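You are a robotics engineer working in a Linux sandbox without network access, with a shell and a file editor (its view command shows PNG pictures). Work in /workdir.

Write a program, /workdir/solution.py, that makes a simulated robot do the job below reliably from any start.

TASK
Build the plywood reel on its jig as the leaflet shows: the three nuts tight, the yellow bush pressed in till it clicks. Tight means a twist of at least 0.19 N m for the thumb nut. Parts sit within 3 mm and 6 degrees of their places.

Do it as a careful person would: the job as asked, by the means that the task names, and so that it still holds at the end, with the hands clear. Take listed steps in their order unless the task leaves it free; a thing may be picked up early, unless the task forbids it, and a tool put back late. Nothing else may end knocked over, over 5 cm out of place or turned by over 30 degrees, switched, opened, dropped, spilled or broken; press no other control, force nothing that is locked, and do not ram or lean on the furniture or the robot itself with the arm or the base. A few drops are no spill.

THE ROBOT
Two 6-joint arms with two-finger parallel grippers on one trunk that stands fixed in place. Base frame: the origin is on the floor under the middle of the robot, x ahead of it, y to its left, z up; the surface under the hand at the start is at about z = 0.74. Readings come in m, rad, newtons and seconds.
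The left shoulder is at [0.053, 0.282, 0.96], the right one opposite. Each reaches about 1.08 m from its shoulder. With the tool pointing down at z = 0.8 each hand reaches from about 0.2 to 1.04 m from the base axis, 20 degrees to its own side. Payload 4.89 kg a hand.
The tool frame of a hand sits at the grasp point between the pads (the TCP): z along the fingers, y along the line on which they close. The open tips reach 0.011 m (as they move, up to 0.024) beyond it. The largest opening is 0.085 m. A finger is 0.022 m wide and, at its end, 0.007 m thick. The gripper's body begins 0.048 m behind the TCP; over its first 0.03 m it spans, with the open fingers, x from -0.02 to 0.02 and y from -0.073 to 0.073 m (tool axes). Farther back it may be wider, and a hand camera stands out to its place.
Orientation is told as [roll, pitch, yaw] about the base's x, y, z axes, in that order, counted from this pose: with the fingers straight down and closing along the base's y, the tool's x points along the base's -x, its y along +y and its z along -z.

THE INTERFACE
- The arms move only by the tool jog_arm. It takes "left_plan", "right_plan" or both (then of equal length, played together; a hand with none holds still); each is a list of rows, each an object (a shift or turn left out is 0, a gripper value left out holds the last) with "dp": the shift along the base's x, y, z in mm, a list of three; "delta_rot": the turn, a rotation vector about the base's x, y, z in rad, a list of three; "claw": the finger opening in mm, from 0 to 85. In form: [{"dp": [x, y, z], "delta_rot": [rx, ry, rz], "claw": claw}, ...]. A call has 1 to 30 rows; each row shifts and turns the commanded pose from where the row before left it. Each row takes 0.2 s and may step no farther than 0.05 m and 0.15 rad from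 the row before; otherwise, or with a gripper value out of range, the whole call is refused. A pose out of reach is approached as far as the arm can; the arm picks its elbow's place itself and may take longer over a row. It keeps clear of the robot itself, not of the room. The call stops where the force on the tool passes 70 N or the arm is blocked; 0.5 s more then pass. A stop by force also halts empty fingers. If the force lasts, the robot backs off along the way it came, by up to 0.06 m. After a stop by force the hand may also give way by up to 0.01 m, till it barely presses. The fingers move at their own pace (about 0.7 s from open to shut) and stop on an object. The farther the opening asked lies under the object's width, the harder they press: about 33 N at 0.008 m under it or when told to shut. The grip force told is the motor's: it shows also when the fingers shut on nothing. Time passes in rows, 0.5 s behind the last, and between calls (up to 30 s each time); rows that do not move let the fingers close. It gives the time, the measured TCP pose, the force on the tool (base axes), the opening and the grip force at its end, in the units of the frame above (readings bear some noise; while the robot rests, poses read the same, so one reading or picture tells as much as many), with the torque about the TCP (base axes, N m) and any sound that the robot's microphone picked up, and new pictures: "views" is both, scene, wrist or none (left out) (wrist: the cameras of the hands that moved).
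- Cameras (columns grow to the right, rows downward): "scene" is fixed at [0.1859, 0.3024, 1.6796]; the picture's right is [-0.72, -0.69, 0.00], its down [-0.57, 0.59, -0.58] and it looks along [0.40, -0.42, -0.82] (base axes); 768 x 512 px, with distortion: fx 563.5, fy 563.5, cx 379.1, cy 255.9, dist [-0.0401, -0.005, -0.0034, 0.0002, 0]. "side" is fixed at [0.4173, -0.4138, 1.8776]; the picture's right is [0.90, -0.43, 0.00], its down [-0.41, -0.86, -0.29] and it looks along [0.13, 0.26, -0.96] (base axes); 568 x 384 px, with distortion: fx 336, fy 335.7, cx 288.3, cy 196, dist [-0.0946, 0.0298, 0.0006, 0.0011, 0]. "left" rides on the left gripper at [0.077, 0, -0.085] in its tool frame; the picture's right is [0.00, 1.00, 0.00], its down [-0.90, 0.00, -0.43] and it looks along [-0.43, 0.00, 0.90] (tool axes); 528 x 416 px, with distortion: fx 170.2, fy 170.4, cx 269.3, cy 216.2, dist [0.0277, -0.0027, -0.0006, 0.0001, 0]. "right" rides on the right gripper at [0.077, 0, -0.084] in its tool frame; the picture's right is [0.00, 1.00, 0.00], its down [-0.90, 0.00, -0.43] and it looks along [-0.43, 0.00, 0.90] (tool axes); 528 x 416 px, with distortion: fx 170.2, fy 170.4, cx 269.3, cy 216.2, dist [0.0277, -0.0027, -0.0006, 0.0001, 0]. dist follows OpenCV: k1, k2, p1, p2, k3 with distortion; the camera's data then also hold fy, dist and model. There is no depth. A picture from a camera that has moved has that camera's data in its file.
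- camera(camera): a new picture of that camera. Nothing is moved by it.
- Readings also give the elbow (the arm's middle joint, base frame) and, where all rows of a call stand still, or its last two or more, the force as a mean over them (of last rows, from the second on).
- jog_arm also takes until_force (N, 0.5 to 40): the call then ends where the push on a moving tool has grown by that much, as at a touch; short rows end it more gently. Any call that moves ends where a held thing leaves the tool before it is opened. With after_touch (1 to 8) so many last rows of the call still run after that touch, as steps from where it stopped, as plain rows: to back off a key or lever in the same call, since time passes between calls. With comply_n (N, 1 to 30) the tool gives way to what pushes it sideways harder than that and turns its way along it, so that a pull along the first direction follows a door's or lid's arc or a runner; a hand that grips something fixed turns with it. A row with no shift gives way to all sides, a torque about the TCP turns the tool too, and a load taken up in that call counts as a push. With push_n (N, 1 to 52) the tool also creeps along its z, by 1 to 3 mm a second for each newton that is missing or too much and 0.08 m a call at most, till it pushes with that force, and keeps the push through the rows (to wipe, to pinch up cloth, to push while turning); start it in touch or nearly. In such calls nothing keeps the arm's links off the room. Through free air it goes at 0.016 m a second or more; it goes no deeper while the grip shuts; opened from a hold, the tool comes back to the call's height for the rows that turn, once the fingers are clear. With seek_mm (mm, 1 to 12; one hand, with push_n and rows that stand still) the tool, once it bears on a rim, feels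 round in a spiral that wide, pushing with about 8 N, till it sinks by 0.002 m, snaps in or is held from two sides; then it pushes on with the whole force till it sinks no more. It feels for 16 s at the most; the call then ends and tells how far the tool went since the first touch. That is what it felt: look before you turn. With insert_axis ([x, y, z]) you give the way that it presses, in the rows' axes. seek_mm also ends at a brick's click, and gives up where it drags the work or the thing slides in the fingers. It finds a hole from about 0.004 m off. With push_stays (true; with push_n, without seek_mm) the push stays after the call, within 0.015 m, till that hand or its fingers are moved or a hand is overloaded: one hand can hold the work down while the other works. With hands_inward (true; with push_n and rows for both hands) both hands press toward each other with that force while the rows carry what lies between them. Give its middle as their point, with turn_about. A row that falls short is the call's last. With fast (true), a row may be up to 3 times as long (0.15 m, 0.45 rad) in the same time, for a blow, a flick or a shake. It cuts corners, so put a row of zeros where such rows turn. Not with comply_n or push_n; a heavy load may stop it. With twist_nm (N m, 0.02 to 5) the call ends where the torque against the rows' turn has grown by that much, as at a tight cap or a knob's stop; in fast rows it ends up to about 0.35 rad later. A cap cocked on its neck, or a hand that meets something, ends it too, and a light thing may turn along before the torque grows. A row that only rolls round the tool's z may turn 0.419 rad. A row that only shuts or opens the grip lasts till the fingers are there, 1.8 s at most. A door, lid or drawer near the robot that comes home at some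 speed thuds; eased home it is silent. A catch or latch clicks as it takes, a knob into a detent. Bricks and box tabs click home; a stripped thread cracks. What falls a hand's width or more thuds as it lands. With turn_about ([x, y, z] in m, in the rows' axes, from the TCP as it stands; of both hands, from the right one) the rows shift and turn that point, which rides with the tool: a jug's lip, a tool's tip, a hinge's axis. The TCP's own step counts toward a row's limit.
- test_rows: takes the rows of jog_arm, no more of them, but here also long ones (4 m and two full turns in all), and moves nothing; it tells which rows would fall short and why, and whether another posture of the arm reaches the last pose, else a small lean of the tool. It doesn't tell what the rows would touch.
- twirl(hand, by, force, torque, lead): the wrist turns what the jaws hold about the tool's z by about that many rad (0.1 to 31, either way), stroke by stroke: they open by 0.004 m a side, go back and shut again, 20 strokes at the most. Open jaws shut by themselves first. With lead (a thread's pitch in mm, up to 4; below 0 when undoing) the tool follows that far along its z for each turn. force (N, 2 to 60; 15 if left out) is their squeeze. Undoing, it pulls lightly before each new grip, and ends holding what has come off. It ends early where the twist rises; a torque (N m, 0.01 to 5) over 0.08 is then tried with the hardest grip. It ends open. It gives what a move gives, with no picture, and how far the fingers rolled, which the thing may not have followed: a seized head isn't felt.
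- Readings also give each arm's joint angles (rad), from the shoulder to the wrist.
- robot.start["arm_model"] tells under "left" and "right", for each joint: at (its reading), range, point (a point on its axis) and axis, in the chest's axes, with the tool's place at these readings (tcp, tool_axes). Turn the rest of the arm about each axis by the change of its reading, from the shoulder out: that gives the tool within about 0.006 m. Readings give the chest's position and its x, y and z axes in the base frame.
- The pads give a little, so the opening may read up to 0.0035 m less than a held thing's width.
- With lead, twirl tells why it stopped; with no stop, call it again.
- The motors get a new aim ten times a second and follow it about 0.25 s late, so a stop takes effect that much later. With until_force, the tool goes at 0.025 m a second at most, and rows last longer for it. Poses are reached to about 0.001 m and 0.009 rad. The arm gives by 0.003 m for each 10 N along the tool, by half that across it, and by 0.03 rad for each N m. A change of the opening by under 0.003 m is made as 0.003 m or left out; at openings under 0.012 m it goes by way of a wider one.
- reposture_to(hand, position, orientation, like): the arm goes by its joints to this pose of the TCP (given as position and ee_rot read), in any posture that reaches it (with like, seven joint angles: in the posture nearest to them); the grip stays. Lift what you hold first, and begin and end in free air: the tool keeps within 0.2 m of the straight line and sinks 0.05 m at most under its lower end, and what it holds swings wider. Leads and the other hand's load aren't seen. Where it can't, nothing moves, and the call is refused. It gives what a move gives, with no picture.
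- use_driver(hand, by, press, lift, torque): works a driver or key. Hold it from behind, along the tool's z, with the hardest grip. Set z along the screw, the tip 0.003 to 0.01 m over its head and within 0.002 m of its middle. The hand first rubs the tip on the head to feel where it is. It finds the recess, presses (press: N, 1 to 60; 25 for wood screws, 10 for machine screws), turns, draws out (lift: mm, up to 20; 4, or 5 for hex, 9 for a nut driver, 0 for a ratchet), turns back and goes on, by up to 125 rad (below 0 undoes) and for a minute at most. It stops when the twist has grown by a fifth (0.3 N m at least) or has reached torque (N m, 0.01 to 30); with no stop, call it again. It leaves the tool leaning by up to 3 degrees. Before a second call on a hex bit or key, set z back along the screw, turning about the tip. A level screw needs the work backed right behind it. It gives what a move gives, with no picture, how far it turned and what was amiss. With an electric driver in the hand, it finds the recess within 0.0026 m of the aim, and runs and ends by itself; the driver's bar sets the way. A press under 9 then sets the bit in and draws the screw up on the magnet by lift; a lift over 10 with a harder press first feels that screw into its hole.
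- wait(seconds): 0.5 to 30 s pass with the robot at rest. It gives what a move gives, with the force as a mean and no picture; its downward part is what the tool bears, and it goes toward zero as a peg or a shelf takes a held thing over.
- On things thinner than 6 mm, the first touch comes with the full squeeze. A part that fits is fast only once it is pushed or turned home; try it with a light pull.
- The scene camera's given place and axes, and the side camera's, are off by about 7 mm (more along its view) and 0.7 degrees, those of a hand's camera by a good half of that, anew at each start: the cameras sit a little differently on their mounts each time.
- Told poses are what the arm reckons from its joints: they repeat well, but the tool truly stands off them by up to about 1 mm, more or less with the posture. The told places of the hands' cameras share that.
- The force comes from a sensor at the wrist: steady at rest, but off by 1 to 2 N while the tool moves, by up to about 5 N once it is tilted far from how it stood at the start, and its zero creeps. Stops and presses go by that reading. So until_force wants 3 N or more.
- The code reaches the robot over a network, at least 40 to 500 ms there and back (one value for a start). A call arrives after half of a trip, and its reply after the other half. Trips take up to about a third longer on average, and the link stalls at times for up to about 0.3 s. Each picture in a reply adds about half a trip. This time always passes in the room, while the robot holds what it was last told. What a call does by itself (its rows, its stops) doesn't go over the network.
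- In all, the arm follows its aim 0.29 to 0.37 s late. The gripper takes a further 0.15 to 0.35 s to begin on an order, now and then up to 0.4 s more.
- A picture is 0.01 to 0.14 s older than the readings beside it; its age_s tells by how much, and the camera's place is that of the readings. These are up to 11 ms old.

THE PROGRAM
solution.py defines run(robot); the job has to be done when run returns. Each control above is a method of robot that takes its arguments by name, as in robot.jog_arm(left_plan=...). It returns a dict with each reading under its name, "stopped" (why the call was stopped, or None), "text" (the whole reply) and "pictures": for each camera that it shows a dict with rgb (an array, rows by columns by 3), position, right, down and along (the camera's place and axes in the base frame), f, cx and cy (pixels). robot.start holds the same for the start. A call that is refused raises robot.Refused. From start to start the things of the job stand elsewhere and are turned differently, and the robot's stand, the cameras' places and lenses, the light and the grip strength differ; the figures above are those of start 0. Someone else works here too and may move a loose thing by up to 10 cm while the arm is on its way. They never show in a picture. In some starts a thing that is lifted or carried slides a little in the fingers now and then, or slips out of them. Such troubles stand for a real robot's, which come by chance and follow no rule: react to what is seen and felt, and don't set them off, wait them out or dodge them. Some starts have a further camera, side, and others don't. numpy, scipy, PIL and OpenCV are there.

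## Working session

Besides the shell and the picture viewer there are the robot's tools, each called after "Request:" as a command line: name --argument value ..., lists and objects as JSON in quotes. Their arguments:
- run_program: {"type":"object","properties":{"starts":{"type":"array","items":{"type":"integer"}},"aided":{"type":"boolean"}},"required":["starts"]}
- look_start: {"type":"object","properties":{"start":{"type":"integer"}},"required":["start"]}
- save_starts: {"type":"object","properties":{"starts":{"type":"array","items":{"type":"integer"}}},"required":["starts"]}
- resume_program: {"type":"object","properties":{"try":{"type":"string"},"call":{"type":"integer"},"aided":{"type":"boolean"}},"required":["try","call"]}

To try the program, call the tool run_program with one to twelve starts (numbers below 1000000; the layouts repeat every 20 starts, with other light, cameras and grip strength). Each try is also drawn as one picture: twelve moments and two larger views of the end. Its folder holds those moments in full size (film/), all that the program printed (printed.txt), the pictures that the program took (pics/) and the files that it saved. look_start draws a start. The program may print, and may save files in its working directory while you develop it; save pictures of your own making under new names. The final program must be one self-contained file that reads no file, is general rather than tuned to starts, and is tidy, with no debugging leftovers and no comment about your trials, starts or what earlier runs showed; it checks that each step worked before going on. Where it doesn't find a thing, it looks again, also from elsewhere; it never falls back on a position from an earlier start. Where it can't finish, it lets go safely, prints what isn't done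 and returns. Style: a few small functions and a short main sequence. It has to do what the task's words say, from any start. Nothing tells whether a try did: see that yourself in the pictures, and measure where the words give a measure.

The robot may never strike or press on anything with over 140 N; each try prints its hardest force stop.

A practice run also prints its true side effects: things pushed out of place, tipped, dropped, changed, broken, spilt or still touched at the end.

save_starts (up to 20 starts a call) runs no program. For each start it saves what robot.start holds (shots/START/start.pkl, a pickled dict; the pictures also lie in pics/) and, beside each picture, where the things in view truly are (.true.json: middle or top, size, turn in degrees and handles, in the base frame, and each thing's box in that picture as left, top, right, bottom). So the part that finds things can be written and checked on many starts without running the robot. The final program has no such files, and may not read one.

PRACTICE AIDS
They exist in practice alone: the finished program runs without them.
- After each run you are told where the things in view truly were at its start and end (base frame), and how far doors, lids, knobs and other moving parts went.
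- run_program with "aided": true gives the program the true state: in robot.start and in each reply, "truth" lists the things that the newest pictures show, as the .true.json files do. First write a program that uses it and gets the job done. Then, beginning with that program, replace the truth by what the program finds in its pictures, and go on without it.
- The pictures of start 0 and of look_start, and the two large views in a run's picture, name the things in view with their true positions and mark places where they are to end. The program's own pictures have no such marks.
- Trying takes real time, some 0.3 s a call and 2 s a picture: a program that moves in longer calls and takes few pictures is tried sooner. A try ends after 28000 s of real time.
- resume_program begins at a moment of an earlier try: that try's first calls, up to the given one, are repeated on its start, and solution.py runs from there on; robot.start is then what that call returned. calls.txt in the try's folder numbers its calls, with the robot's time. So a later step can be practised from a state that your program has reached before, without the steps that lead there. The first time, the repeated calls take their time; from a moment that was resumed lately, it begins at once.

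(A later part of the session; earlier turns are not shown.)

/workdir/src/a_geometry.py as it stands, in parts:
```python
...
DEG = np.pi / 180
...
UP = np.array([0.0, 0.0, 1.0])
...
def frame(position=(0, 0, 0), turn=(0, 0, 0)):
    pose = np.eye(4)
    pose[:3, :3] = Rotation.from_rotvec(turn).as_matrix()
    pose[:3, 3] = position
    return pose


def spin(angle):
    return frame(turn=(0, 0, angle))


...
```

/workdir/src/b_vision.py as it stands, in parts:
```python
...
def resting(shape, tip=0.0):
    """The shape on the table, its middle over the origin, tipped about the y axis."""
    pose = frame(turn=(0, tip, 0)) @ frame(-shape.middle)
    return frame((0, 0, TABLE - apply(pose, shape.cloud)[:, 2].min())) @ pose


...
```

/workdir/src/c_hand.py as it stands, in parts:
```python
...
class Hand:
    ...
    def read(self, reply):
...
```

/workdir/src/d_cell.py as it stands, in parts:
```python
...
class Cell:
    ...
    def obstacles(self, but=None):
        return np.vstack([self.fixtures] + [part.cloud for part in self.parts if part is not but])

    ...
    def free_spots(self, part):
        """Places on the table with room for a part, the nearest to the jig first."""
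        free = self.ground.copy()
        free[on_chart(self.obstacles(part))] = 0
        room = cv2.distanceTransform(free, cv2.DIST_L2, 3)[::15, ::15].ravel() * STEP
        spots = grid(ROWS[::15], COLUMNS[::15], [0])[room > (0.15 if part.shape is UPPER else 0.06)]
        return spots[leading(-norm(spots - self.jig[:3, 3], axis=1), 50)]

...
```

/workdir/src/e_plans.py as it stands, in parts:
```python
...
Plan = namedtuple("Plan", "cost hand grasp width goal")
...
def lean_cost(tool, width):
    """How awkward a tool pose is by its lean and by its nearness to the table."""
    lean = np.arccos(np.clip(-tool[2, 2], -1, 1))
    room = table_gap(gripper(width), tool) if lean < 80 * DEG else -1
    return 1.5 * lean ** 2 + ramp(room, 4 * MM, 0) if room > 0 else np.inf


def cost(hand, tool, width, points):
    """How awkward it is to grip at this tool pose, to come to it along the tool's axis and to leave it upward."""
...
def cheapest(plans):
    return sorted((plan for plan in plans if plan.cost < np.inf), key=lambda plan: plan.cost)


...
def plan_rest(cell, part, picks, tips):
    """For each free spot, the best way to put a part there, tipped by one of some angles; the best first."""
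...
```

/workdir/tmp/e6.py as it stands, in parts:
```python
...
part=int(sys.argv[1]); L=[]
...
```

```bash
cd /workdir && cat src/e_plans.py src/f_steps.py src/z_dev.py build.py
```

```text
# ---------------------------------------------------------------- planning

# The hand, its pose in the part's frame, the width between its pads, and the pose that the part is taken to.
Plan = namedtuple("Plan", "cost hand grasp width goal")

# Lines along a part (radius, angle, foot, top) on whose two sides the pads can hold it: how wide it is
# there, at which yaws they close, and how far askew they may be.
Line = namedtuple("Line", "radius angle foot top width yaws skews", defaults=[range(0, 360, 30), [0]])
LINES = {UPPER: [Line(0, 0, 20, 37.5, 35)], TUBE: [Line(0, 0, 0, 99, 32)], NUT: [Line(0, 0, 5, 21, 24.5)],
         BUSH: [Line(0, 0, 14, 25, 35.5), Line(0, 0, 0, 14, 26)],
         STAVE: [Line(65.9, 0, 0, 99.8, 70.7, (0, 180), (-16, -8, 0, 8, 16)),
                 *[Line(69.5, angle, 0, 99.8, 11, (90, 270)) for angle in (-21, 0, 21)]]}


def grasps(shape):
    """Tool poses in the part's frame, along its axis, from which it can be put into its seat."""
    yaws = (-90, 90) if shape is STAVE else range(-180, 180, 15)
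    return [tool_pose(np.multiply(HANDLING[shape].point, MM), yaw * DEG) for yaw in yaws]


@cache
def holds(shape):
    """All ways to hold a part: (tool pose in its frame, width, how weak the hold is)."""
    found = []
    for line in LINES[shape]:
        tip, boxes = fingertip(line.width), gripper(line.width + 4)
        sides = grid([0], [-line.width / 2, line.width / 2], np.arange(line.foot, line.top + 0.1)) * MM
        for z, yaw, skew, pitch, depth in grid(spread(line.foot, line.top, 24, 2), line.yaws, line.skews,
                                               range(0, 360, 15), (-3, -1, 1, 3, 5, 8, 13)):
            axis = frame(polar(line.radius * MM, line.angle * DEG), (line.angle + yaw) * DEG * UP)
            grasp = backed(frame(z * MM * UP, skew * DEG * UP) @ frame(turn=(0, pitch * DEG, 0)), (tip - depth) * MM)
            across, _, along = apply(inv(grasp), sides).T / MM
            lengths = ((abs(across) < 10) & (along < tip - 1) & (along > tip - 25)).reshape(2, -1).sum(1)
            if lengths.min() >= 4 and lengths.max() >= 9 and gap(boxes, axis @ grasp, shape.cloud) > 0:
                found.append((axis @ grasp, line.width, 20 / lengths.mean() + abs(skew) / 20 + ramp(depth, 6, -3)))
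    return found


def standoff(shape, grasp):
    """How far back from a grasp the fingertips are well clear of the part."""
    x, y, z = apply(inv(grasp), shape.cloud).T
    return 0.04 - z[(abs(x) < 0.015) & (abs(y) < 0.045)].min()


def lean_cost(tool, width):
    """How awkward a tool pose is by its lean and by its nearness to the table."""
    lean = np.arccos(np.clip(-tool[2, 2], -1, 1))
    room = table_gap(gripper(width), tool) if lean < 80 * DEG else -1
    return 1.5 * lean ** 2 + ramp(room, 4 * MM, 0) if room > 0 else np.inf


def cost(hand, tool, width, points):
    """How awkward it is to grip at this tool pose, to come to it along the tool's axis and to leave it upward."""
    leaning = lean_cost(tool, width)
    if leaning == np.inf or not hand.reaches(tool) or not hand.reaches(backed(tool, 0.012)):
        return np.inf
    around, boxes = near(points, tool[:3, 3], 0.4), gripper(width + 12)
    room = gap(gripper(width), tool, around) + 1 * MM
    for pose in tool, backed(tool, 0.02), backed(tool, 0.04), raised(tool, 0.03), raised(tool, 0.07):
        room = min(room, gap(boxes, pose, around))
        if room < 1 * MM:
            return np.inf
    if any(joint[2] < TABLE + 0.08 or (norm(around - joint, axis=1) < 0.07).any() for joint in hand.wrist(tool)):
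        return np.inf
    snags = sum(norm(snag[:3, 3] - tool[:3, 3]) < 0.06 and norm(rotvec(inv(snag) @ tool)) < 0.3 for snag in hand.snags)
    return (leaning + snags + 3 * ramp(room, 10 * MM, 0) + abs(lean_and_yaw(tool @ DOWN)[1])
            + norm(tool[:3, 3] - hand.shoulder))


def cheapest(plans):
    return sorted((plan for plan in plans if plan.cost < np.inf), key=lambda plan: plan.cost)


def plan_mount(cell, part, start, goal):
    """The ways to take a part from a pose straight to its seat, the best first."""
    shape, width, points = part.shape, HANDLING[part.shape].width, cell.obstacles(part)
    goals = [goal @ spin(angle) for angle in np.arange(0, 2 * np.pi - 0.01, shape.symmetry or 15 * DEG)]
    plans = []
    for hand in cell.hands:
        picks = cheapest(Plan(cost(hand, start @ grasp, width, points), hand, grasp, width, None) for grasp in grasps(shape))
        plans += [pick._replace(cost=pick.cost + cost(hand, goal @ pick.grasp, width, points), goal=goal)
                  for pick in picks[:None if shape.symmetry else 1] for goal in goals]
    return cheapest(plans)


def plan_rest(cell, part, picks, tips):
    """For each free spot, the best way to put a part there, tipped by one of some angles; the best first."""
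    points, rests = cell.obstacles(part), [resting(part.shape, tip) for tip in tips]
    ways = [pick._replace(goal=rest) for pick in picks for rest in rests]
    ways = [(way.cost + lean_cost(way.goal @ way.grasp, way.width), way) for way in ways]
    ways = [way for _, way in sorted(ways, key=lambda item: item[0])[:6]]
    plans = []
    for spot in cell.free_spots(part):
        goals = [(way, frame(spot, yaw * DEG * UP) @ way.goal) for way in ways for yaw in range(0, 360, 30)]
        plans += cheapest(way._replace(cost=way.cost + cost(way.hand, goal @ way.grasp, way.width, points), goal=goal)
                          for way, goal in goals)[:1]
    return cheapest(plans)


def plan_move(cell, part, goal=None):
    """A way to stand a part on a free spot, from which it can go to the goal if there is one.

    Where one grip cannot get it upright, it is laid on its side.
    """
    shape, points = part.shape, cell.obstacles(part)
    if not shape.symmetry:
        part.pose = part.pose @ spin(np.arctan2(part.pose[2, 1], part.pose[2, 0]))
    picks = cheapest(Plan(cost(hand, part.pose @ grasp, width, points) + weakness, hand, grasp, width, None)
                     for grasp, width, weakness in holds(shape) for hand in cell.hands)
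    plans = plan_rest(cell, part, picks, (0, np.pi) if shape.reversible else (0,))
    log("plan_move", shape.name, part.middle, len(picks), len(plans))  # dev
    if not plans and part.pose[2, 2] < 0.9:
        plans, goal = plan_rest(cell, part, picks, (np.pi / 2, -np.pi / 2)), None
    return next((plan for plan in plans if goal is None or plan_mount(cell, part, shape.righted(plan.goal), goal)), None)


# ---------------------------------------------------------------- picking and placing

def confirm(cell, hand, part, shift, rise):
    """Fits a part to a new picture; it has to be about where it was thought to be."""
    views = [hand.look().screened(cell.obstacles(part))]
    pose = refine(part.shape, part.pose, views, part.slack(shift, rise))
    log("confirm", part.shape.name, inv(part.pose) @ pose, support(part.shape, pose, views))  # dev
    if support(part.shape, pose, views) < 0.45:
        raise Retry(f"the {part.shape.name} is not where it was", part)
    part.pose = pose


def pick(cell, part, plan):
    hand, back = plan.hand, standoff(part.shape, plan.grasp)
    log("pick", hand.side, part.shape.name, plan.cost, plan.width, part.pose @ plan.grasp @ DOWN, plan.goal @ plan.grasp @ DOWN)  # dev
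    cell.travel(hand, backed(part.pose @ plan.grasp, back), plan.width + 14)
    confirm(cell, hand, part, 4, 1.5)
    hand.move(backed(part.pose @ plan.grasp, back - 0.008))
    hand.move(part.pose @ plan.grasp, touch=8)
    confirm(cell, hand, part, 2, 1)
    off = inv(part.pose @ plan.grasp) @ hand.pose
    if norm(off[:3, 3]) > 4.5 * MM:
        raise Retry(f"the fingers met something on their way to the {part.shape.name}")
    hand.claw(0)
    log("gripped", part.shape.name, hand.side, hand.opening, off)  # dev
    if abs(hand.opening - plan.width) > 3.5:
        raise Retry(f"the {part.shape.name} is not in the fingers as it should be", part)
    hand.part, hand.grasp = part, plan.grasp @ frame(off[:3, 3] * [1, 0, 1], rotvec(off) * [0, 1, 0])


def measure_grasp(hand, view, tilt):
    """Finds how the part sits in the fingers. It may have slid between the pads; a stave does so along its arc."""
    shape, held = hand.part.shape, hand.part.pose

    def slid(across, down):
        if shape is STAVE and hand.opening < 20:
            return held @ frame((0, 0, -down * MM), (0, 0, across / HANDLING[STAVE].point[0]))
        return view.tool @ frame((across * MM, 0, down * MM)) @ inv(hand.grasp)

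    def fitted(slide, within):
        pose = refine(shape, slid(*slide), [view], slack, view.tool, (2, 1.5)) if within == 1 else slid(*slide)
        return support(shape, pose, [view], within) - 0.003 * np.dot(slide, slide), pose

    slack = (0.6, 0.5, 0.6, 0.3, tilt, 2 if shape is UPPER else 0.5)
    slides = sorted(grid(np.arange(-7.5, 8, 1.5), np.arange(-3, 8, 1.5)), key=lambda slide: -fitted(slide, 1.5)[0])
    quality, pose = max((fitted(slide, 1) for slide in [(0, 0), *slides[:4]]), key=lambda fit: fit[0])
    log("in hand", shape.name, inv(view.tool) @ pose @ hand.grasp, quality, fitted((0, 0), 1)[0], slides[0])  # dev
    hand.part.pose, hand.grasp = pose, inv(pose) @ view.tool


def release(hand):
    """Opens the fingers and draws them back."""
    back = standoff(hand.part.shape, hand.grasp) if hand.part else 0.04
    hand.part = None
    if hand.squeeze > 3:
        hand.claw(hand.opening + 13)
    hand.move(backed(hand.pose, back))


def set_down(cell, hand, goal):
    """Puts the held part on the table."""
    part = hand.part
    cell.travel(hand, raised(goal, 0.025) @ hand.grasp)
    measure_grasp(hand, hand.look(), 3)
    hand.move(raised(goal, 0.008) @ hand.grasp)
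    stopped = hand.move(raised(goal, -0.004) @ hand.grasp, touch=4)
    log("set down", stopped, inv(goal) @ part.pose)  # dev
    release(hand)
    part.pose = part.shape.righted(goal)
    confirm(cell, hand, part, 3, 1)


def local_goal(hand, place, view):
    """The seat as this picture shows it, on the flange that holds it."""
    shape = hand.part.shape
    base, pose = (UPPER, raised(hand.jig, 0.1)) if shape in (NUT, BUSH) else (LOWER, hand.jig)
    fit = pose if shape is UPPER else refine(base, pose, [view], (0.7, 0.7, 0.01, 0.01, 0.01, 0.2), reaches=(2, 1.5))
    log("base", inv(pose) @ fit, support(base, fit, [view]))  # dev
    return fit @ inv(pose) @ hand.jig @ place


def align(hand, pose):
    """Brings the held part to a pose as exactly as the joints allow."""
    foot = hand.part.shape.middle * [1, 1, 0]
    for _ in range(4):
        hand.move(pose @ hand.grasp)
        hand.look()
        miss = (apply(hand.part.pose, foot) - apply(pose, foot))[:2]
        log("align", miss / MM)  # dev
        if norm(miss) < 0.5 * MM:
            break


def insert(cell, hand, place):
    """Carries the held part to its place on the jig and lowers it in, feeling for the way where it bears."""
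    part, shape = hand.part, hand.part.shape
    depth = HANDLING[shape].depth * MM
    outside = frame((0.015 if shape is STAVE else 0, 0, 0))
    cell.travel(hand, raised(hand.jig @ place @ outside, depth + 0.014) @ hand.grasp)
    for tilt in 0.6, 1.5, 1.5:
        view = hand.look()
        measure_grasp(hand, view, tilt)
        goal = local_goal(hand, place, view)
        hand.move(raised(goal @ outside, depth + 0.008) @ hand.grasp)
        align(hand, raised(goal, depth + 0.004))
        stopped = hand.move(raised(hand.pose, -part.off(goal)[2] - 0.5 * MM), touch=6)
        log("lowered", stopped, part.off(goal)[2] / MM, hand.reply[hand.side + "_wrist_force"])  # dev
        if part.off(goal)[2] > 2 * MM:
            hand.jog([{}, {}], push_n=12, seek_mm=3)
            log("sought", (hand.reply["stopped"] or "")[30:70], part.off(goal)[2] / MM, inv(goal) @ part.pose)  # dev
        if part.off(goal)[2] < 2 * MM:
            return
        hand.move(raised(hand.pose, depth + 0.008 - part.off(goal)[2]))
        outside = np.eye(4)
    raise Retry(f"the {shape.name} does not go into its seat")


def relocate(cell, part, goal=None):
    """Moves a part to a free spot of the table, if there is a way; tells whether there was."""
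    plan = plan_move(cell, part, goal)
    if plan:
        pick(cell, part, plan)
        set_down(cell, plan.hand, plan.goal)
    return plan is not None


def seat_part(cell, part, seat):
    """Takes a part straight to its seat, if there is a way, and sees that it sits; tells whether there was."""
    plans = plan_mount(cell, part, part.pose, cell.jig @ seat.place) if part.shape is seat.shape else []
    for plan in plans[:1]:
        hand, place = plan.hand, inv(cell.jig) @ plan.goal
        pick(cell, part, plan)
        insert(cell, hand, place)
        release(hand)
        part.pose = hand.jig @ place
        confirm(cell, hand, part, 1, 3)
        if not cell.sits(part, seat):
            raise Retry(f"the {part.shape.name} is not down in its seat", part)
        part.seat = seat
    return bool(plans)


def hand_over(cell, place, opening):
    """Brings the better placed hand, pointing down, over a point."""
    plans = cheapest(Plan(cost(hand, tool_pose(place), opening, cell.fixtures), hand, None, opening, None)
                     for hand in cell.hands)
    if not plans:
        raise GiveUp("the reel is out of reach")
    cell.travel(plans[0].hand, tool_pose(place + 0.035 * UP), opening)
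    return plans[0].hand


# ---------------------------------------------------------------- the leaflet's steps

def mount(cell, seat):
    """Fills a seat, or first clears the jig of a fallen part or stands a part where a hand can take it."""
    loose = sorted((part for part in cell.parts if not part.seat), key=lambda part: norm(part.off(cell.jig)[:2]))
    strays = [part for part in loose if len(near(part.cloud, cell.jig[:3, 3], 0.125))]
    fitting = [part for part in loose if part.shape is seat.shape]
    if not (any(seat_part(cell, part, seat) or relocate(cell, part) for part in strays)
            or any(seat_part(cell, part, seat) for part in fitting)
            or any(relocate(cell, part, cell.jig @ seat.place) for part in fitting)):
        raise Retry(f"no {seat.shape.name} is found that a hand can take to its place")


def inspect(cell, seat):
    """Looks everything over before the upper flange hides the barrel."""
    cell.part_in(seat).rounds += 1
    cell.take_stock(cell.jig[:3, 3])


def tighten(cell, seat):
    """Screws a nut down till the twist rises, and sees that it is down on the flange."""
    nut, grip = cell.part_in(seat), np.multiply(HANDLING[NUT].point, MM)
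    hand = hand_over(cell, apply(nut.pose, grip), 38)
    confirm(cell, hand, nut, 1, 1)
    if hand.move(tool_pose(apply(nut.pose, grip)), touch=8):
        raise Retry("the fingers met something on their way to a nut")
    for _ in range(5):
        stop = hand.twirl()
        log("twirled", stop, hand.pose, hand.reply.get("heard"), [l for l in hand.reply["text"].splitlines() if "rolled" in l or "strokes" in l])  # dev
        if stop:
            break
    hand.claw(38)
    hand.unwind()
    hand.move(raised(hand.pose, 0.03))
    nut.pose = raised(hand.jig @ seat.place, -6 * MM)
    confirm(cell, hand, nut, 1, 3)
    if "twist" not in (stop or "") or nut.off(hand.jig @ seat.place)[2] > -2.5 * MM:
        raise Retry("a nut does not come tight", nut)
    nut.rounds += 1


def press(cell, seat):
    """Presses the bush home with the fingertips on its head, till it clicks."""
    bush = cell.part_in(seat)
    tool = tool_pose(apply(bush.pose, (0, 0, BUSH.height + fingertip(18) * MM)))
    hand = hand_over(cell, tool[:3, 3], 18)
    hand.move(raised(tool, 0.008))
    hand.move(raised(tool, -0.002), touch=8)
    hand.jog([{}] * 15, push_n=52)
    log("pressed", inv(tool) @ hand.pose, [h.sounds for h in cell.hands])  # dev
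    hand.move(raised(hand.pose, 0.03), 50)
    confirm(cell, hand, bush, 1, 3)
    if not any("snap" in hand.sounds for hand in cell.hands):
        raise Retry("the bush does not click")
    bush.rounds += 1


# Each step, and how often the part in that seat has been worked on once it is done.
STEPS = [*[(mount, seat, 0) for seat in SEATS[:7]], (inspect, SEATS[6], 1),
         *[(mount, seat, 0) for seat in SEATS[7:11]],
         *[(tighten, seat, rounds) for rounds in (1, 2) for seat in SEATS[8:11]],
         (mount, SEATS[11], 0), (press, SEATS[11], 1)]


def steps_left(cell):
    return [(step, seat) for step, seat, rounds in STEPS if not cell.part_in(seat) or cell.part_in(seat).rounds < rounds]


def let_go(hand):
    """Lowers what the hand holds onto whatever lies below, and takes the hand off."""
    if hand.part:
        hand.move(raised(hand.pose, TABLE - hand.pose[2, 3]), touch=5)
    release(hand)


def recover(cell, fault):
    """After a fault: frees the hand that was at work and finds everything anew."""
    lost = getattr(fault, "part", None)
    hand = max(cell.hands, key=lambda hand: norm(hand.pose[:3, 3] - hand.home[:3, 3]))
    hand.snags.append(hand.pose)
    plans = hand.part and plan_rest(cell, hand.part, [Plan(0, hand, hand.grasp, hand.opening, None)], (0, np.pi)[:1 + hand.part.shape.reversible])
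    if plans:
        set_down(cell, hand, plans[0].goal)
    else:
        let_go(hand)
    cell.parts = [part for part in cell.parts if part is not lost]
    cell.take_stock(hand.snags[-1][:3, 3])


def build(cell, troubles):
    """Works through the steps; after a fault it recovers and goes on with the first step that is left."""
    fault, faults = None, 0
    for _ in range(60):
        if not steps_left(cell):
            return
        try:
            if fault:
                recover(cell, fault)
                fault = None
            else:
                step, seat = steps_left(cell)[0]
                log("STEP", step.__name__, seat.name)  # dev
                step(cell, seat)
        except troubles as error:
            log("RETRY", error)  # dev
            print("RETRY", len(_CALLS), str(error)[:70])  # dev
            fault, faults = error, faults + 1
            if faults > 12:
                raise GiveUp(error) from error


def run(robot):
    cell, troubles = Cell(robot), (Retry, robot.Refused)
    try:
        cell.set_up()
        build(cell, troubles)
    except (GiveUp, *troubles) as reason:
        print("Stopped:", reason)
    for hand in cell.hands:
        with suppress(*troubles):
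            if hand.squeeze > 3:
                let_go(hand)
        with suppress(*troubles):
            cell.travel(hand, hand.home, 85)
    left = [f"{step.__name__} {seat.name}" for step, seat in steps_left(cell)]
    print("Not done: " + ", ".join(dict.fromkeys(left)) if left else "The reel is built.")


# ---------------------------------------------------------------- dev
import pickle, traceback, time as _time
_LOG, _CALLS, _NOW = [], [], [0.0]
def _fmt(x):
    if isinstance(x, np.ndarray) and x.shape == (4, 4):
        return "<%s|%s>" % (" ".join("%.1f" % v for v in x[:3, 3] * 1000), " ".join("%.1f" % v for v in rotvec(x) / DEG))
    if isinstance(x, np.ndarray):
        return "[" + " ".join("%.3f" % v if abs(x).max() < 1.2 and len(x) == 3 else "%.1f" % v for v in x) + "]"
    if isinstance(x, (list, tuple)):
        return "(" + " ".join(map(_fmt, x)) + ")"
    if isinstance(x, (float, np.floating)):
        return "%.2f" % x
    return str(x)
def log(*a):
    _LOG.append("#%d t%.0f " % (len(_CALLS), _NOW[0]) + " ".join(map(_fmt, a)))
    with open("log.txt", "a") as f: f.write(_LOG[-1] + "\n")
    if _CELL: _SNAP[len(_CALLS)] = _state(_CELL[-1])
_SNAP = {}
def _state(c):
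    return dict(mounts={h.side: h.mount for h in c.hands}, lenses={h.side: [np.mean(h.lenses, 0)] if h.lenses else [] for h in c.hands}, jig=c.jig, jigs={h.side: h.jig for h in c.hands}, ground=c.ground, fixtures=c.fixtures,
                parts=[(p.shape.name, p.pose, p.seat and p.seat.name) for p in c.parts], held={h.side: (c.parts.index(h.part), h.grasp) for h in c.hands if h.part})
def restore(robot, name, call=None):
    d = pickle.load(open("/workdir/runs/" + name + "/log.pkl", "rb"))
    st = d["state"] if call is None or "snaps" not in d else d["snaps"][max(k for k in d["snaps"] if k <= call)]
    robot.start = {**pickle.load(open("/workdir/shots/0/start.pkl", "rb")), **d.get("start", {}), **robot.start}
    c = Cell(robot); c.jig, c.ground, c.fixtures = st["jig"], st["ground"], st["fixtures"]
    sh = {s.name: s for s in HANDLING}; se = {s.name: s for s in SEATS}
    for n, pose, seat in st["parts"]:
        p = Part(sh[n], pose); p.seat = seat and se.get(seat, Seat(seat, None, None)); c.parts.append(p)
    for h in c.hands:
        h.jig = st.get("jigs", {}).get(h.side, c.jig)
        h.mount, h.lenses = st["mounts"][h.side], list(st["lenses"][h.side])
        if h.side in st.get("held", {}): h.part, h.grasp = c.parts[st["held"][h.side][0]], st["held"][h.side][1]
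    return c
class _Spy:
    def __init__(s, robot): s.r, s.start, s.Refused = robot, robot.start, robot.Refused
    def __getattr__(s, name):
        def call(**kw):
            rep = getattr(s.r, name)(**kw)
            slim = {k: v for k, v in rep.items() if k != "pictures"}
            slim["pictures"] = {c: {k: v for k, v in p.items() if k != "rgb"} for c, p in (rep.get("pictures") or {}).items()}
            _CALLS.append((name, kw, slim)); _NOW[0] = rep.get("time", _NOW[0])
            return rep
        return call
_run, _Cell, _CELL = run, Cell, []
class Cell(_Cell):
    def __init__(s, robot): _Cell.__init__(s, robot); _CELL.append(s)
def run(robot):
    t0 = _time.time()
    try:
        (_dev if "_dev" in globals() else _run)(_Spy(robot))
    except Exception:
        log("CRASH", traceback.format_exc()[-900:]); print(_LOG[-1][-300:])
    finally:
        pickle.dump(dict(calls=_CALLS, state=_state(_CELL[-1]), snaps=_SNAP, start={k: v for k, v in robot.start.items() if k in ("arm_model", "chest position", "truth")}), open("log.pkl", "wb"))
        print("retries", sum("RETRY" in l for l in _LOG), "real %.0f s" % (_time.time() - t0))
import sys, glob
final = 'final' in sys.argv
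text = ''.join(open(f).read() for f in sorted(glob.glob('/workdir/src/[a-y]_*.py')))
if final:
    text = ''.join(l for l in text.splitlines(True) if not l.rstrip().endswith('# dev'))
else:
    text += open('/workdir/src/z_dev.py').read()
    for f in sys.argv[1:]: text += open(f).read()
compile(text, 'solution.py', 'exec')
open('/workdir/solution.py', 'w').write(text); print(len(text.splitlines()), 'lines')
```

```bash
cd /workdir && cat tmp/off.py tmp/ds.py tmp/ev.py tmp/e6.py tmp/e7.py tmp/calls.py tmp/both.sh tmp/t_mess.py; ls runs; df -h . | tail -1
```

```text
# offline helpers
import pickle, glob, time, sys
import numpy as np
np.set_printoptions(suppress=True,linewidth=200,precision=2)
for f in sorted(glob.glob('/workdir/src/[a-y]_*.py')): exec(compile(open(f).read(),f,'exec'))
class FH:
    def __init__(s): s.mount=np.eye(4)
def toolpose(rep,side):
    p=np.eye(4); p[:3,:3]=Rotation.from_euler('xyz',rep[side+'_ee_rot']).as_matrix()@np.diag([-1.,1,-1]); p[:3,3]=rep[side+'_position']; return p
def mkview(rep,side,H):
    h=H[side]; h.pose=toolpose(rep,side); h.opening=rep[side+'_opening']*1000
    p=rep['pictures'][side]; told=frame(p['position'],Rotation.from_matrix(np.column_stack([p['right'],p['down'],p['along']])).as_rotvec())
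    return View(p,told,h)
def load(s):
    lg=pickle.load(open(f'/workdir/runs/009_start{s}/log.pkl','rb')); H={'left':FH(),'right':FH()}
    T={}
    for _,_,r in lg:
        for t in r['truth']:
            if not any(np.allclose(t['centre'],u['centre'],atol=.003) for u in T.get(t['name'],[])): T.setdefault(t['name'],[]).append(t)
    return [(tag,side,mkview(r,side,H)) for tag,side,r in lg],H,T
def six(p): return np.r_[p[:3,3]*1000,rotvec(p)/DEG]
def draw(view,items,z=3,crop=None,reach=1.5,fingers=False):
    im=cv2.resize(view.picture['rgb'][...,::-1].copy(),None,fx=z,fy=z,interpolation=cv2.INTER_CUBIC)
    allp=[]
    for shape,pose in items:
        shown,n,found,shift,cl=view.edges(shape,pose,reach)
        px=view.project(apply(pose,shape.point[shown])); allp.append(px)
        for p,s,c in zip(px,shift,cl):
            cv2.circle(im,tuple(np.round(((p+.5)*z-.5)*16).astype(int)),16,(0,255,0) if c>.2 and abs(s)<1 else (0,0,255),-1,cv2.LINE_AA,4)
    if fingers:
        for b in view.fingers:
            c=grid(*b.T); px=view.project(apply(view.tool,c))
            cv2.polylines(im,[cv2.convexHull(((px+.5)*z).astype(np.int32))],True,(255,255,0),1)
    if crop:
        a=np.vstack(allp)
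        if len(a)==0: return np.zeros((crop,crop,3),np.uint8)
        c=(a.min(0)+a.max(0))/2*z; h=max((a.max(0)-a.min(0)).max()*z/2+8*z,20*z)
        im=cv2.resize(cv2.getRectSubPix(im,(int(2*h),int(2*h)),tuple(map(float,c))),(crop,crop),interpolation=cv2.INTER_AREA)
    return im
def sheet(ims,cols,out='/workdir/tmp/m.png'):
    ims=list(ims)
    while len(ims)%cols: ims.append(np.zeros_like(ims[0]))
    cv2.imwrite(out,np.vstack([np.hstack(ims[i:i+cols]) for i in range(0,len(ims),cols)]))
def calibrate_off(V,H,T):
    j=T['lower reel flange'][0]['centre']; out={}
    for side in H:
        vs=[v for t,s,v in V if t=='cal' and s==side]
        p=frame([j[0]+.004,j[1]-.003,.75])
        p=refine(LOWER,p,vs,(10,10,1,.05,.05,.5),reaches=(12,8,5,3,2),hand=H[side])
        out[side]=refine(LOWER,p,vs,(10,10,1,.05,.05,2),reaches=(2,1.5,1.5),hand=H[side])
    return out
def calibrate_off(V,H,T):
    j=T['lower reel flange'][0]['centre']; out={}
    for side in H:
        vs=[v for t,s,v in V if t in('cal','survey') and s==side]
        p=frame([j[0]+.004,j[1]-.003,.75])
        p=refine(LOWER,p,vs,(10,10,1,.05,.05,.5),reaches=(12,8,5,3,2),hand=H[side])
        out[side]=refine(LOWER,p,vs,(10,10,1,.05,.05,2),reaches=(2,1.5,1.5),hand=H[side])
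    return out
def wallmiss(shape,pose,views,reach=2):
    """per sample: how far (mm) the real edge lies outward along the wall normal"""
    rows=[]
    for v in views:
        shown,n,found,shift,cl=v.edges(shape,pose,reach)
        P=apply(pose,shape.point[shown]); W=shape.wall[shown]@pose[:3,:3].T
        g=((v.project(P+1e-4*W)-v.project(P))*n).sum(1)*10
        gz=((v.project(P+1e-4*pose[:3,2])-v.project(P))*n).sum(1)*10
        ok=(cl>.3)&(abs(g)>.3)
        rows.append(np.c_[shown,shift,g,gz][ok])
    return np.vstack(rows)
def groups(shape,rows,minn=15):
    i=rows[:,0].astype(int); r=np.hypot(*shape.point[i,:2].T)*1000; z=shape.point[i,2]*1000
    radial=abs((shape.wall[i,:2]*shape.point[i,:2]).sum(1))/(r/1000)>.9999
    key=[('sm',round(a,1),0) if shape.smooth[k] else (('arc' if abs(shape.face[k,2])>.5 else 'v'),round(a,1),round(b,1) if abs(shape.face[k,2])>.5 else 0) if c else ('other',round(a/20)*20,round(b,1) if abs(shape.face[k,2])>.5 else -1) for k,a,b,c in zip(i,r,z,radial)]
    for k in sorted(set(key)):
        m=np.array([q==k for q in key])
        if m.sum()<minn: continue
        A=rows[m][:,2:4]; y=rows[m][:,1]; w=np.ones(len(y))
        for _ in range(8):
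            x=np.linalg.solve((A.T*w)@A+np.eye(2)*.3,(A.T*w)@y); w=1/(1+((y-A@x)/.3)**2)
        print('   ',k,m.sum(),'dr(med) %.2f'%np.median(y/A[:,0]),'dr,dz',x)

exec(open('/workdir/src/z_dev.py').read().split('def log')[0])
def log(*a): print(" ".join(map(_fmt,a)))
SH={s.name:s for s in (LOWER,UPPER,STAVE,TUBE,NUT,BUSH)}
class Run:
    def __init__(s,name):
        s.dir='/workdir/runs/'+name; d=pickle.load(open(s.dir+'/log.pkl','rb')); s.calls=d['calls']; s.state=d['state']; s.H={k:FH() for k in ('left','right')}
        for k in s.H: s.H[k].mount=s.state['mounts'][k]; s.H[k].side=k
        s.pics=[i+1 for i,c in enumerate(s.calls) if c[2]['pictures']]
        import os; s.files=sorted(f for f in os.listdir(s.dir+'/pics') if f.endswith(('left.png','right.png')) and not f.startswith('000'))
        s.files.sort(key=lambda f:int(f.split('_')[0])); s.files=s.files[-len(s.pics):]
    def view(s,n):
        n=max(k for k in s.pics if k<=n); rep=s.calls[n-1][2]; side=list(rep['pictures'])[0]; p=dict(rep['pictures'][side])
        p['rgb']=cv2.imread(s.dir+'/pics/'+s.files[s.pics.index(n)])[...,::-1].copy()
        told=frame(p['position'],Rotation.from_matrix(np.column_stack([p['right'],p['down'],p['along']])).as_rotvec())
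        h=s.H[side]; lens=np.mean(s.state['lenses'][side],0); h.pose=told@inv(frame(lens[:3,3],rotvec(lens))); h.opening=rep[side+'_opening']*1000
        return View(p,told,h)
    def views(s,a,b): return [s.view(n) for n in s.pics if a<=n<=b]
    def img(s,n,box=(134,110,404,380),size=400):
        im=s.view(n).picture['rgb'][...,::-1]
        if box: im=im[box[1]:box[3],box[0]:box[2]]
        im=cv2.resize(im,(size,int(size*im.shape[0]/im.shape[1])),interpolation=cv2.INTER_CUBIC); cv2.putText(im,s.dir[-7:]+' #%d'%n,(4,16),0,.55,(0,0,255),1); return im
exec(open('/workdir/tmp/off.py').read())
import os
DS=[]
for s in (81,82,83,87,88,95):
    p=f'/workdir/runs/015_start{s}/records.pkl'
    if os.path.exists(p):
        for k,r in enumerate(pickle.load(open(p,'rb'))): DS.append((s,k,r))
if __name__=='__main__' and 'list' in sys.argv:
    for s,k,r in DS:
        R=Run(f'015_start{s}')
        T={}
        for n in range(r['first'],r['last']):
            for t in R.calls[n][2].get('truth',[]): T[(t['name'],tuple(np.round(t['centre'],3)))]=t
        known=[apply(p,SH[n].middle) for n,p,_ in r['known']]
        print(s,k,r['name'],r['first'],r['last'],r['place'])
        for (n,c),t in T.items():
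            if any(w in n for w in ('stave','nut','bush','tube','upper')) and not any(norm(np.array(c)-q)<.008 for q in known):
                print('     ',n,c,{k:v for k,v in t.items() if k not in('name','centre','box','boxes','size')})
exec(open('/workdir/tmp/ds.py').read())
NAMES={'barrel stave':STAVE,'arbor tube':TUBE,'thumb nut':NUT,'arbor bush':BUSH,'upper reel flange':UPPER}
def case(s,k):
    r=[r for a,b,r in DS if (a,b)==(s,k)][0]; R=Run(f'015_start{s}')
    T=[]
    for n in range(r['last']-1,r['first']-1,-1):
        for t in R.calls[n][2].get('truth',[]):
            if t['name'] in NAMES and not any(u['name']==t['name'] and norm(np.subtract(u['centre'],t['centre']))<.006 for u in T): T.append(t)
    known=[];
    for n,p,seat in r['known']:
        m=apply(p,SH[n].middle); hit=[t for t in T if NAMES[t['name']] is SH[n] and norm(t['centre']-m)<.008]
        if hit or seat: known.append((SH[n],p))
        for t in hit: T.remove(t)
    return R,R.views(r['first']+1,r['last']),known,T,r
def cloud_of(R,known):
    fx=R.state['fixtures']
    return np.vstack([fx]+[apply(p,s.cloud) for s,p in known])
def err(shape,pose,t):
    tilt=np.degrees(np.arccos(np.clip(pose[2,2],-1,1)))
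    d=abs(tilt-t['tilt'])
    if shape in (STAVE,TUBE): d=min(d,abs(180-tilt-t['tilt']))
    return norm(apply(pose,shape.middle)-t['centre'])*1000,d
class FakeRobot:
    start=pickle.load(open('/workdir/shots/0/start.pkl','rb'))
def mkcell(R,known,seats=None):
    c=Cell(FakeRobot); c.jig,c.ground,c.fixtures=R.state['jig'],R.state['ground'],R.state['fixtures']
    for h in c.hands: h.jig=c.jig
    for s,p in known:
        q=Part(s,p); q.seat=next((x for x in SEATS if c.sits(q,x)),None); c.parts.append(q)
    return c
exec(open('/workdir/tmp/ev.py').read())
part=int(sys.argv[1]); L=[]
def log(*a): L.append(a)
F={**pickle.load(open('tmp/fallen0.pkl','rb')),**pickle.load(open('tmp/fallen1.pkl','rb'))}
done=[]
for i,((s,k),fallen) in enumerate(sorted(F.items())):
    if s not in ((81,82,88,95),(83,87))[part]: continue
    R,views,known,T,r=case(s,k); c=mkcell(R,known); new=[]
    for n,p in fallen:
        q=Part(SH[n],p); c.parts.append(q); new.append(q)
    for q in new:
        if any(a==s and norm(b-q.middle)<.01 for a,b in done): continue
        done.append((s,q.middle)); t0=time.time(); L.clear()
        seat=next(x for x in SEATS if x.shape is q.shape and not c.part_in(x)); goal=c.jig@seat.place
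        pl=plan_mount(c,q,q.pose,goal); t1=time.time()
        d=lambda pl:'%s c%.1f w%.0f lean %.0f>%.0f'%(pl.hand.side,pl.cost,pl.width,np.degrees(np.arccos(-(q.pose@pl.grasp)[2,2])),np.degrees(np.arccos(-(pl.goal@pl.grasp)[2,2])))
        if pl: msg='direct '+d(pl[0])
        else:
            pl=plan_move(c,q,goal); msg=('move '+d(pl)+' to %s up %.1f'%(apply(pl.goal,q.shape.middle),pl.goal[2,2]) if pl else 'NONE')+' picks %d plans %d'%L[-1][-2:]
        print(s,k,q.shape.name,q.middle,q.pose[2,:3],msg,'%.0f+%.0fs'%(t1-t0,time.time()-t1),flush=True)
exec(open('/workdir/tmp/ev.py').read())
from collections import Counter
def log(*a): pass
F={**pickle.load(open('tmp/fallen0.pkl','rb')),**pickle.load(open('tmp/fallen1.pkl','rb'))}
def why(c,q,hand,tool,width):
    lean=np.arccos(np.clip(-tool[2,2],-1,1))
    if lean>58*DEG: return None
    if lean_cost(tool,width)==np.inf: return 'table'
    if not hand.reaches(tool) or not hand.reaches(backed(tool,.012)): return 'reach'
    fx=c.fixtures; nl=len(fx)-len(near(fx,c.jig[:3,3],.195)); 
    j=norm(fx[:,:2]-c.jig[:2,3],axis=1)<.196
    groups={'leaf':fx[(fx[:,2]>.765)&~(norm(fx[:,:2]-c.jig[:2,3],axis=1)<.07)],'stud':fx[(fx[:,2]>.765)&(norm(fx[:,:2]-c.jig[:2,3],axis=1)<.07)],'low':fx[fx[:,2]<=.765]}
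    for p in c.parts:
        if p is not q: groups[p.shape.name+('*' if p.seat else '')]=np.vstack([groups.get(p.shape.name+('*' if p.seat else ''),np.zeros((0,3))),p.cloud])
    for g in ['low']+[g for g in groups if g!='low']:
        if cost(hand,tool,width,groups[g])==np.inf: return g
    return 'OK'
for (s,k),idx in (((82,0),(.78,.22)),((82,5),(.84,.41)),((87,3),(.78,-.13)),((87,4),(.82,.29)),((88,0),(.77,-.03)),((88,1),(.74,.02)),((95,3),(.81,.21)),((87,5),(.74,.05))):
    R,views,known,T,r=case(s,k); c=mkcell(R,known)
    for n,p in F[s,k]: c.parts.append(Part(SH[n],p))
    q=min(c.parts,key=lambda p:norm(p.middle[:2]-idx))
    if not q.shape.symmetry: q.pose=q.pose@spin(np.arctan2(q.pose[2,1],q.pose[2,0]))
    print(s,k,q.shape.name,q.middle*1000,q.pose[2,:3],'jig',c.jig[:2,3],'leaflet x',c.fixtures[0],len(holds(q.shape)))
    for h in c.hands:
        C=Counter((w,why(c,q,h,q.pose@g,w)) for g,w,l in holds(q.shape)); print('    ',h.side,{k:v for k,v in C.items() if k[1]})
import sys,pickle,numpy as np
d=pickle.load(open('/workdir/runs/'+sys.argv[1]+'/log.pkl','rb')); a,b=int(sys.argv[2]),int(sys.argv[3]); name=sys.argv[4] if len(sys.argv)>4 else None
for i,(n,kw,r) in enumerate(d['calls'],1):
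    if a<=i<=b:
        side=kw.get('hand') or ('left' if 'left_plan' in kw else 'right'); rows=kw.get(side+'_plan',[])
        f=lambda v,k=1,p=1:' '.join('%.*f'%(p,x*k) for x in v)
        print(i,side[0],n[:3],len(rows),{k:v for k,v in kw.items() if 'plan' not in k and k!='hand'} or '','p',f(r[side+'_position'],1000),'r',f(r[side+'_ee_rot'],57.3),'o %.1f'%(r[side+'_opening']*1000),'F',f(r[side+'_wrist_force']),r.get('heard') or '',(r['stopped'] or '')[:45],
          [(f(t['centre'],1000,0),t['tilt']) for t in r.get('truth',[]) if name and name in t['name']] or '')
export OMP_NUM_THREADS=1 OPENBLAS_NUM_THREADS=1
f=$1; shift
python3 $f 0 "$@" > tmp/o0 2>&1 & python3 $f 1 "$@" > tmp/o1 2>&1; wait; sort tmp/o0 tmp/o1
def _dev(robot):
    import zlib
    rng = np.random.default_rng(zlib.crc32(robot.start["pictures"]["scene"]["rgb"].tobytes()))
    cell = Cell(robot); cell.set_up(); records = []
    late = rng.random() < 0.5
    for seat in SEATS:
        try:
            if rng.random() > {STAVE: 0.3 if late else 0.5, TUBE: 0.3 if late else 0.8, UPPER: 0.3 if late else 1, NUT: 1, BUSH: 1}[seat.shape]:
                mount(cell, seat); continue
            loose = sorted((p for p in cell.parts if p.shape is seat.shape and not p.seat), key=lambda p: norm(p.middle - cell.jig[:3, 3]))
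            plans = [(p, plan_mount(cell, p, cell.jig @ seat.place)) for p in loose]
            plans = [x for x in plans if x[1]]
            if not plans: continue
            part, plan = plans[0]; hand = plan.hand
            pick(cell, part, plan)
            start = part.middle
            end = raised(plan.goal, 0.03) @ hand.grasp
            z = {STAVE: 0.99, TUBE: 0.99, UPPER: 0.94, NUT: 0.93, BUSH: 0.94}[seat.shape]
            hand.move(raised(hand.pose, z - hand.pose[2, 3]))
            way = [hand.in_reach(p) for p in path(hand.pose, raised(end, z - end[2, 3]))]
            k = int(len(way) * rng.random() ** 1.5)
            cell.parts.remove(part); hand.part = None
            if k: hand.follow(way[:k])
            hand.follow(way[k:k + 4], 85)
            hand.jog([{}] * 5); hand.move(raised(hand.pose, 0.04))
            first = len(_CALLS); log("DROP", seat.name, k, len(way), hand.sounds); hand.sounds = ""
            place = (start + hand.pose[:3, 3]) / 2
            cell.circle(place); cell.survey()
            records.append(dict(name=seat.shape.name, first=first, last=len(_CALLS), place=place, known=[(p.shape.name, p.pose, bool(p.seat)) for p in cell.parts]))
            pickle.dump(records, open("records.pkl", "wb"))
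        except (Retry, GiveUp) as reason:
            log("RETRY", reason)
            for hand in cell.hands:
                if hand.opening < 80:
                    release(hand); hand.move(backed(hand.pose, 0.06))
            if "not where" in str(reason):
                loose = [p for p in cell.parts if p.shape is seat.shape and not p.seat]
                if loose: cell.parts.remove(min(loose, key=lambda p: min(norm(p.middle - h.pose[:3, 3]) for h in cell.hands)))
002_start1
003_start0
004_start0
005_start0
006_start0
007_start0
008_start0
009_start21
009_start22
009_start25
009_start27
009_start33
009_start35
010_start42
010_start45
010_start55
011_start45
012_start45
013_start60
013_start61
013_start63
013_start64
013_start66
013_start68
013_start69
013_start70
013_start71
013_start72
013_start73
013_start74
014_start0
015_start81
015_start82
015_start83
015_start87
015_start88
015_start95
/dev/vda        252G  2.5G   79G   4% /
```

```bash
cd /workdir && python3 - <<'E'
import re
p='src/e_plans.py'; s=open(p).read()
old=s[s.index('def plan_rest'):s.index('def plan_move')]
new='''def plan_rest(cell, part, picks, rests):
    """For each free spot, the best way to put a part there in one of some resting poses; the best first."""
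    points = cell.obstacles(part)
    ways = cheapest(pick._replace(cost=pick.cost + lean_cost(rest @ pick.grasp, pick.width), goal=rest)
                    for pick in picks for rest in rests)
    ways = [way for k, way in enumerate(ways) if k in (0, 1, 3, 7, 15, 30, 60, 120)]
    plans = []
    for spot in cell.free_spots(part):
        goals = [(way, frame(spot, yaw * DEG * UP) @ way.goal) for way in ways for yaw in range(0, 360, 30)]
        plans += cheapest(way._replace(cost=way.cost + cost(way.hand, goal @ way.grasp, way.width, points), goal=goal)
                          for way, goal in goals)[:1]
    return cheapest(plans)


def on_end(shape):
    return [resting(shape, tip) for tip in ((0, np.pi) if shape.reversible else (0,))]


'''
s=s.replace(old,new)
s=s.replace("plans = plan_rest(cell, part, picks, (0, np.pi) if shape.reversible else (0,))","plans = plan_rest(cell, part, picks, on_end(shape))")
s=s.replace("""        plans, goal = plan_rest(cell, part, picks, (np.pi / 2, -np.pi / 2)), None
""","""        sides = [resting(shape, np.pi / 2) @ spin(angle * DEG) for angle in range(0, 360, 180 if shape.symmetry else 30)]
        plans, goal = plan_rest(cell, part, picks, sides), None
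""")
open(p,'w').write(s)
p='src/f_steps.py'; s=open(p).read()
s=s.replace("""    plans = hand.part and plan_rest(cell, hand.part, [Plan(0, hand, hand.grasp, hand.opening, None)], (0, np.pi)[:1 + hand.part.shape.reversible])
""","""    held = Plan(0, hand, hand.grasp, hand.opening, None)
    plans = hand.part and plan_rest(cell, hand.part, [held], on_end(hand.part.shape))
""")
open(p,'w').write(s)
E
sh tmp/both.sh tmp/e6.py | cut -c1-170
```

```text
81 1 stave [0.56 0.03 0.81] [-0.34 -0.03  0.94] move left c4.1 w11 lean 20>0 to [0.46 0.41 0.79] up 1.0 picks 1462 plans 50 0+33s
81 1 stave [0.66 0.03 0.77] [-0.99 -0.13  0.01] move right c10.3 w71 lean 31>60 to [ 0.55 -0.53  0.79] up -1.0 picks 128 plans 45 0+14s
82 0 stave [0.76 0.3  0.79] [-0.37 -0.04  0.93] direct left c5.8 w11 lean 22>0 0+0s
82 0 stave [0.78 0.22 0.76] [-0.89 -0.46  0.01] move left c7.2 w11 lean 50>60 to [0.55 0.5  0.79] up -1.0 picks 2 plans 24 0+3s
82 1 stave [0.6  0.18 0.76] [-0.95  0.03  0.3 ] move right c10.2 w71 lean 16>60 to [ 0.55 -0.4   0.79] up 1.0 picks 300 plans 49 0+14s
82 2 nut [ 0.7  -0.01  0.88] [-0.01 -0.05  1.  ] direct left c3.2 w24 lean 3>0 1+0s
82 4 nut [0.6  0.03 0.88] [-0.03 -0.05  1.  ] direct left c3.2 w24 lean 3>0 1+0s
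82 5 bush [0.84 0.41 0.75] [ 0.02  0.   -1.  ] move left c7.6 w26 lean 44>45 to [ 0.55 -0.17  0.76] up 0.0 picks 125 plans 0 0+7s
83 0 tube [ 0.62 -0.01  0.81] [0.09 0.12 0.99] direct right c2.5 w32 lean 9>0 1+0s
83 1 stave [0.77 0.03 0.76] [-0.94  0.15  0.32] move right c7.9 w71 lean 14>60 to [ 0.51 -0.49  0.79] up 1.0 picks 206 plans 50 0+13s
83 2 stave [0.45 0.15 0.75] [1.   0.01 0.  ] move left c8.9 w71 lean 30>60 to [0.55 0.5  0.79] up -1.0 picks 128 plans 50 0+6s
83 3 upper flange [ 0.64 -0.16  0.82] [0.   0.52 0.86] direct right c1.8 w35 lean 31>0 1+0s
83 4 bush [0.64 0.03 0.77] [ 0.03 -0.    1.  ] NONE picks 0 plans 0 0+9s
83 4 stave [0.56 0.04 0.81] [-0.3   0.02  0.95] NONE picks 684 plans 50 0+36s
87 1 stave [ 0.78 -0.25  0.77] [-0.95 -0.28  0.14] move right c9.2 w11 lean 58>45 to [ 0.55 -0.35  0.79] up 1.0 picks 37 plans 36 0+12s
87 1 tube [ 0.69 -0.19  0.78] [ 1.   -0.    0.01] move right c8.1 w32 lean 44>45 to [ 0.55 -0.35  0.79] up 1.0 picks 49 plans 34 0+19s
87 2 stave [ 0.67 -0.14  0.8 ] [-0.8  -0.07  0.6 ] move right c5.5 w11 lean 53>0 to [ 0.55 -0.35  0.79] up 1.0 picks 208 plans 45 0+25s
87 3 stave [ 0.78 -0.13  0.77] [-0.99  0.14  0.02] move left c9.7 w71 lean 18>15 to [0.55 0.37 0.75] up 0.0 picks 6 plans 0 0+9s
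87 4 stave [0.82 0.29 0.75] [-0.99 -0.12  0.01] move left c8.8 w71 lean 45>45 to [0.55 0.32 0.79] up 1.0 picks 45 plans 33 0+6s
87 5 stave [0.74 0.05 0.77] [-0.99  0.12  0.01] move left c7.4 w71 lean 30>60 to [0.55 0.32 0.79] up 1.0 picks 242 plans 48 0+20s
87 6 upper flange [ 0.71 -0.27  0.83] [-0.29  0.56  0.78] direct right c2.2 w35 lean 39>0 1+0s
88 0 stave [ 0.77 -0.03  0.81] [ 0.02 -0.    1.  ] move right c3.7 w11 lean 1>0 to [ 0.6  -0.49  0.79] up 1.0 picks 358 plans 39 0+18s
88 1 stave [0.74 0.02 0.77] [-0.99 -0.12  0.  ] move left c9.6 w71 lean 45>45 to [0.6  0.41 0.79] up -1.0 picks 29 plans 47 0+15s
95 0 tube [0.78 0.02 0.81] [-0.    0.01  1.  ] direct right c2.2 w32 lean 0>0 1+0s
95 1 stave [0.77 0.19 0.79] [0.41 0.01 0.91] direct right c6.1 w11 lean 24>0 0+0s
95 1 stave [0.86 0.2  0.79] [-0.37 -0.04  0.93] move left c6.2 w11 lean 31>30 to [ 0.64 -0.44  0.79] up 1.0 picks 181 plans 16 0+14s
95 2 stave [0.68 0.06 0.76] [0.96 0.08 0.28] move right c9.2 w71 lean 46>60 to [ 0.64 -0.44  0.79] up -1.0 picks 316 plans 43 0+18s
95 3 stave [0.69 0.05 0.79] [-0.95  0.17  0.26] move right c7.3 w71 lean 46>60 to [ 0.64 -0.44  0.79] up -1.0 picks 605 plans 41 0+22s
95 3 stave [0.81 0.21 0.78] [0.83 0.56 0.  ] NONE picks 0 plans 0 0+5s
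```

```bash
cd /workdir && python3 build.py
```

```text
1384 lines
```

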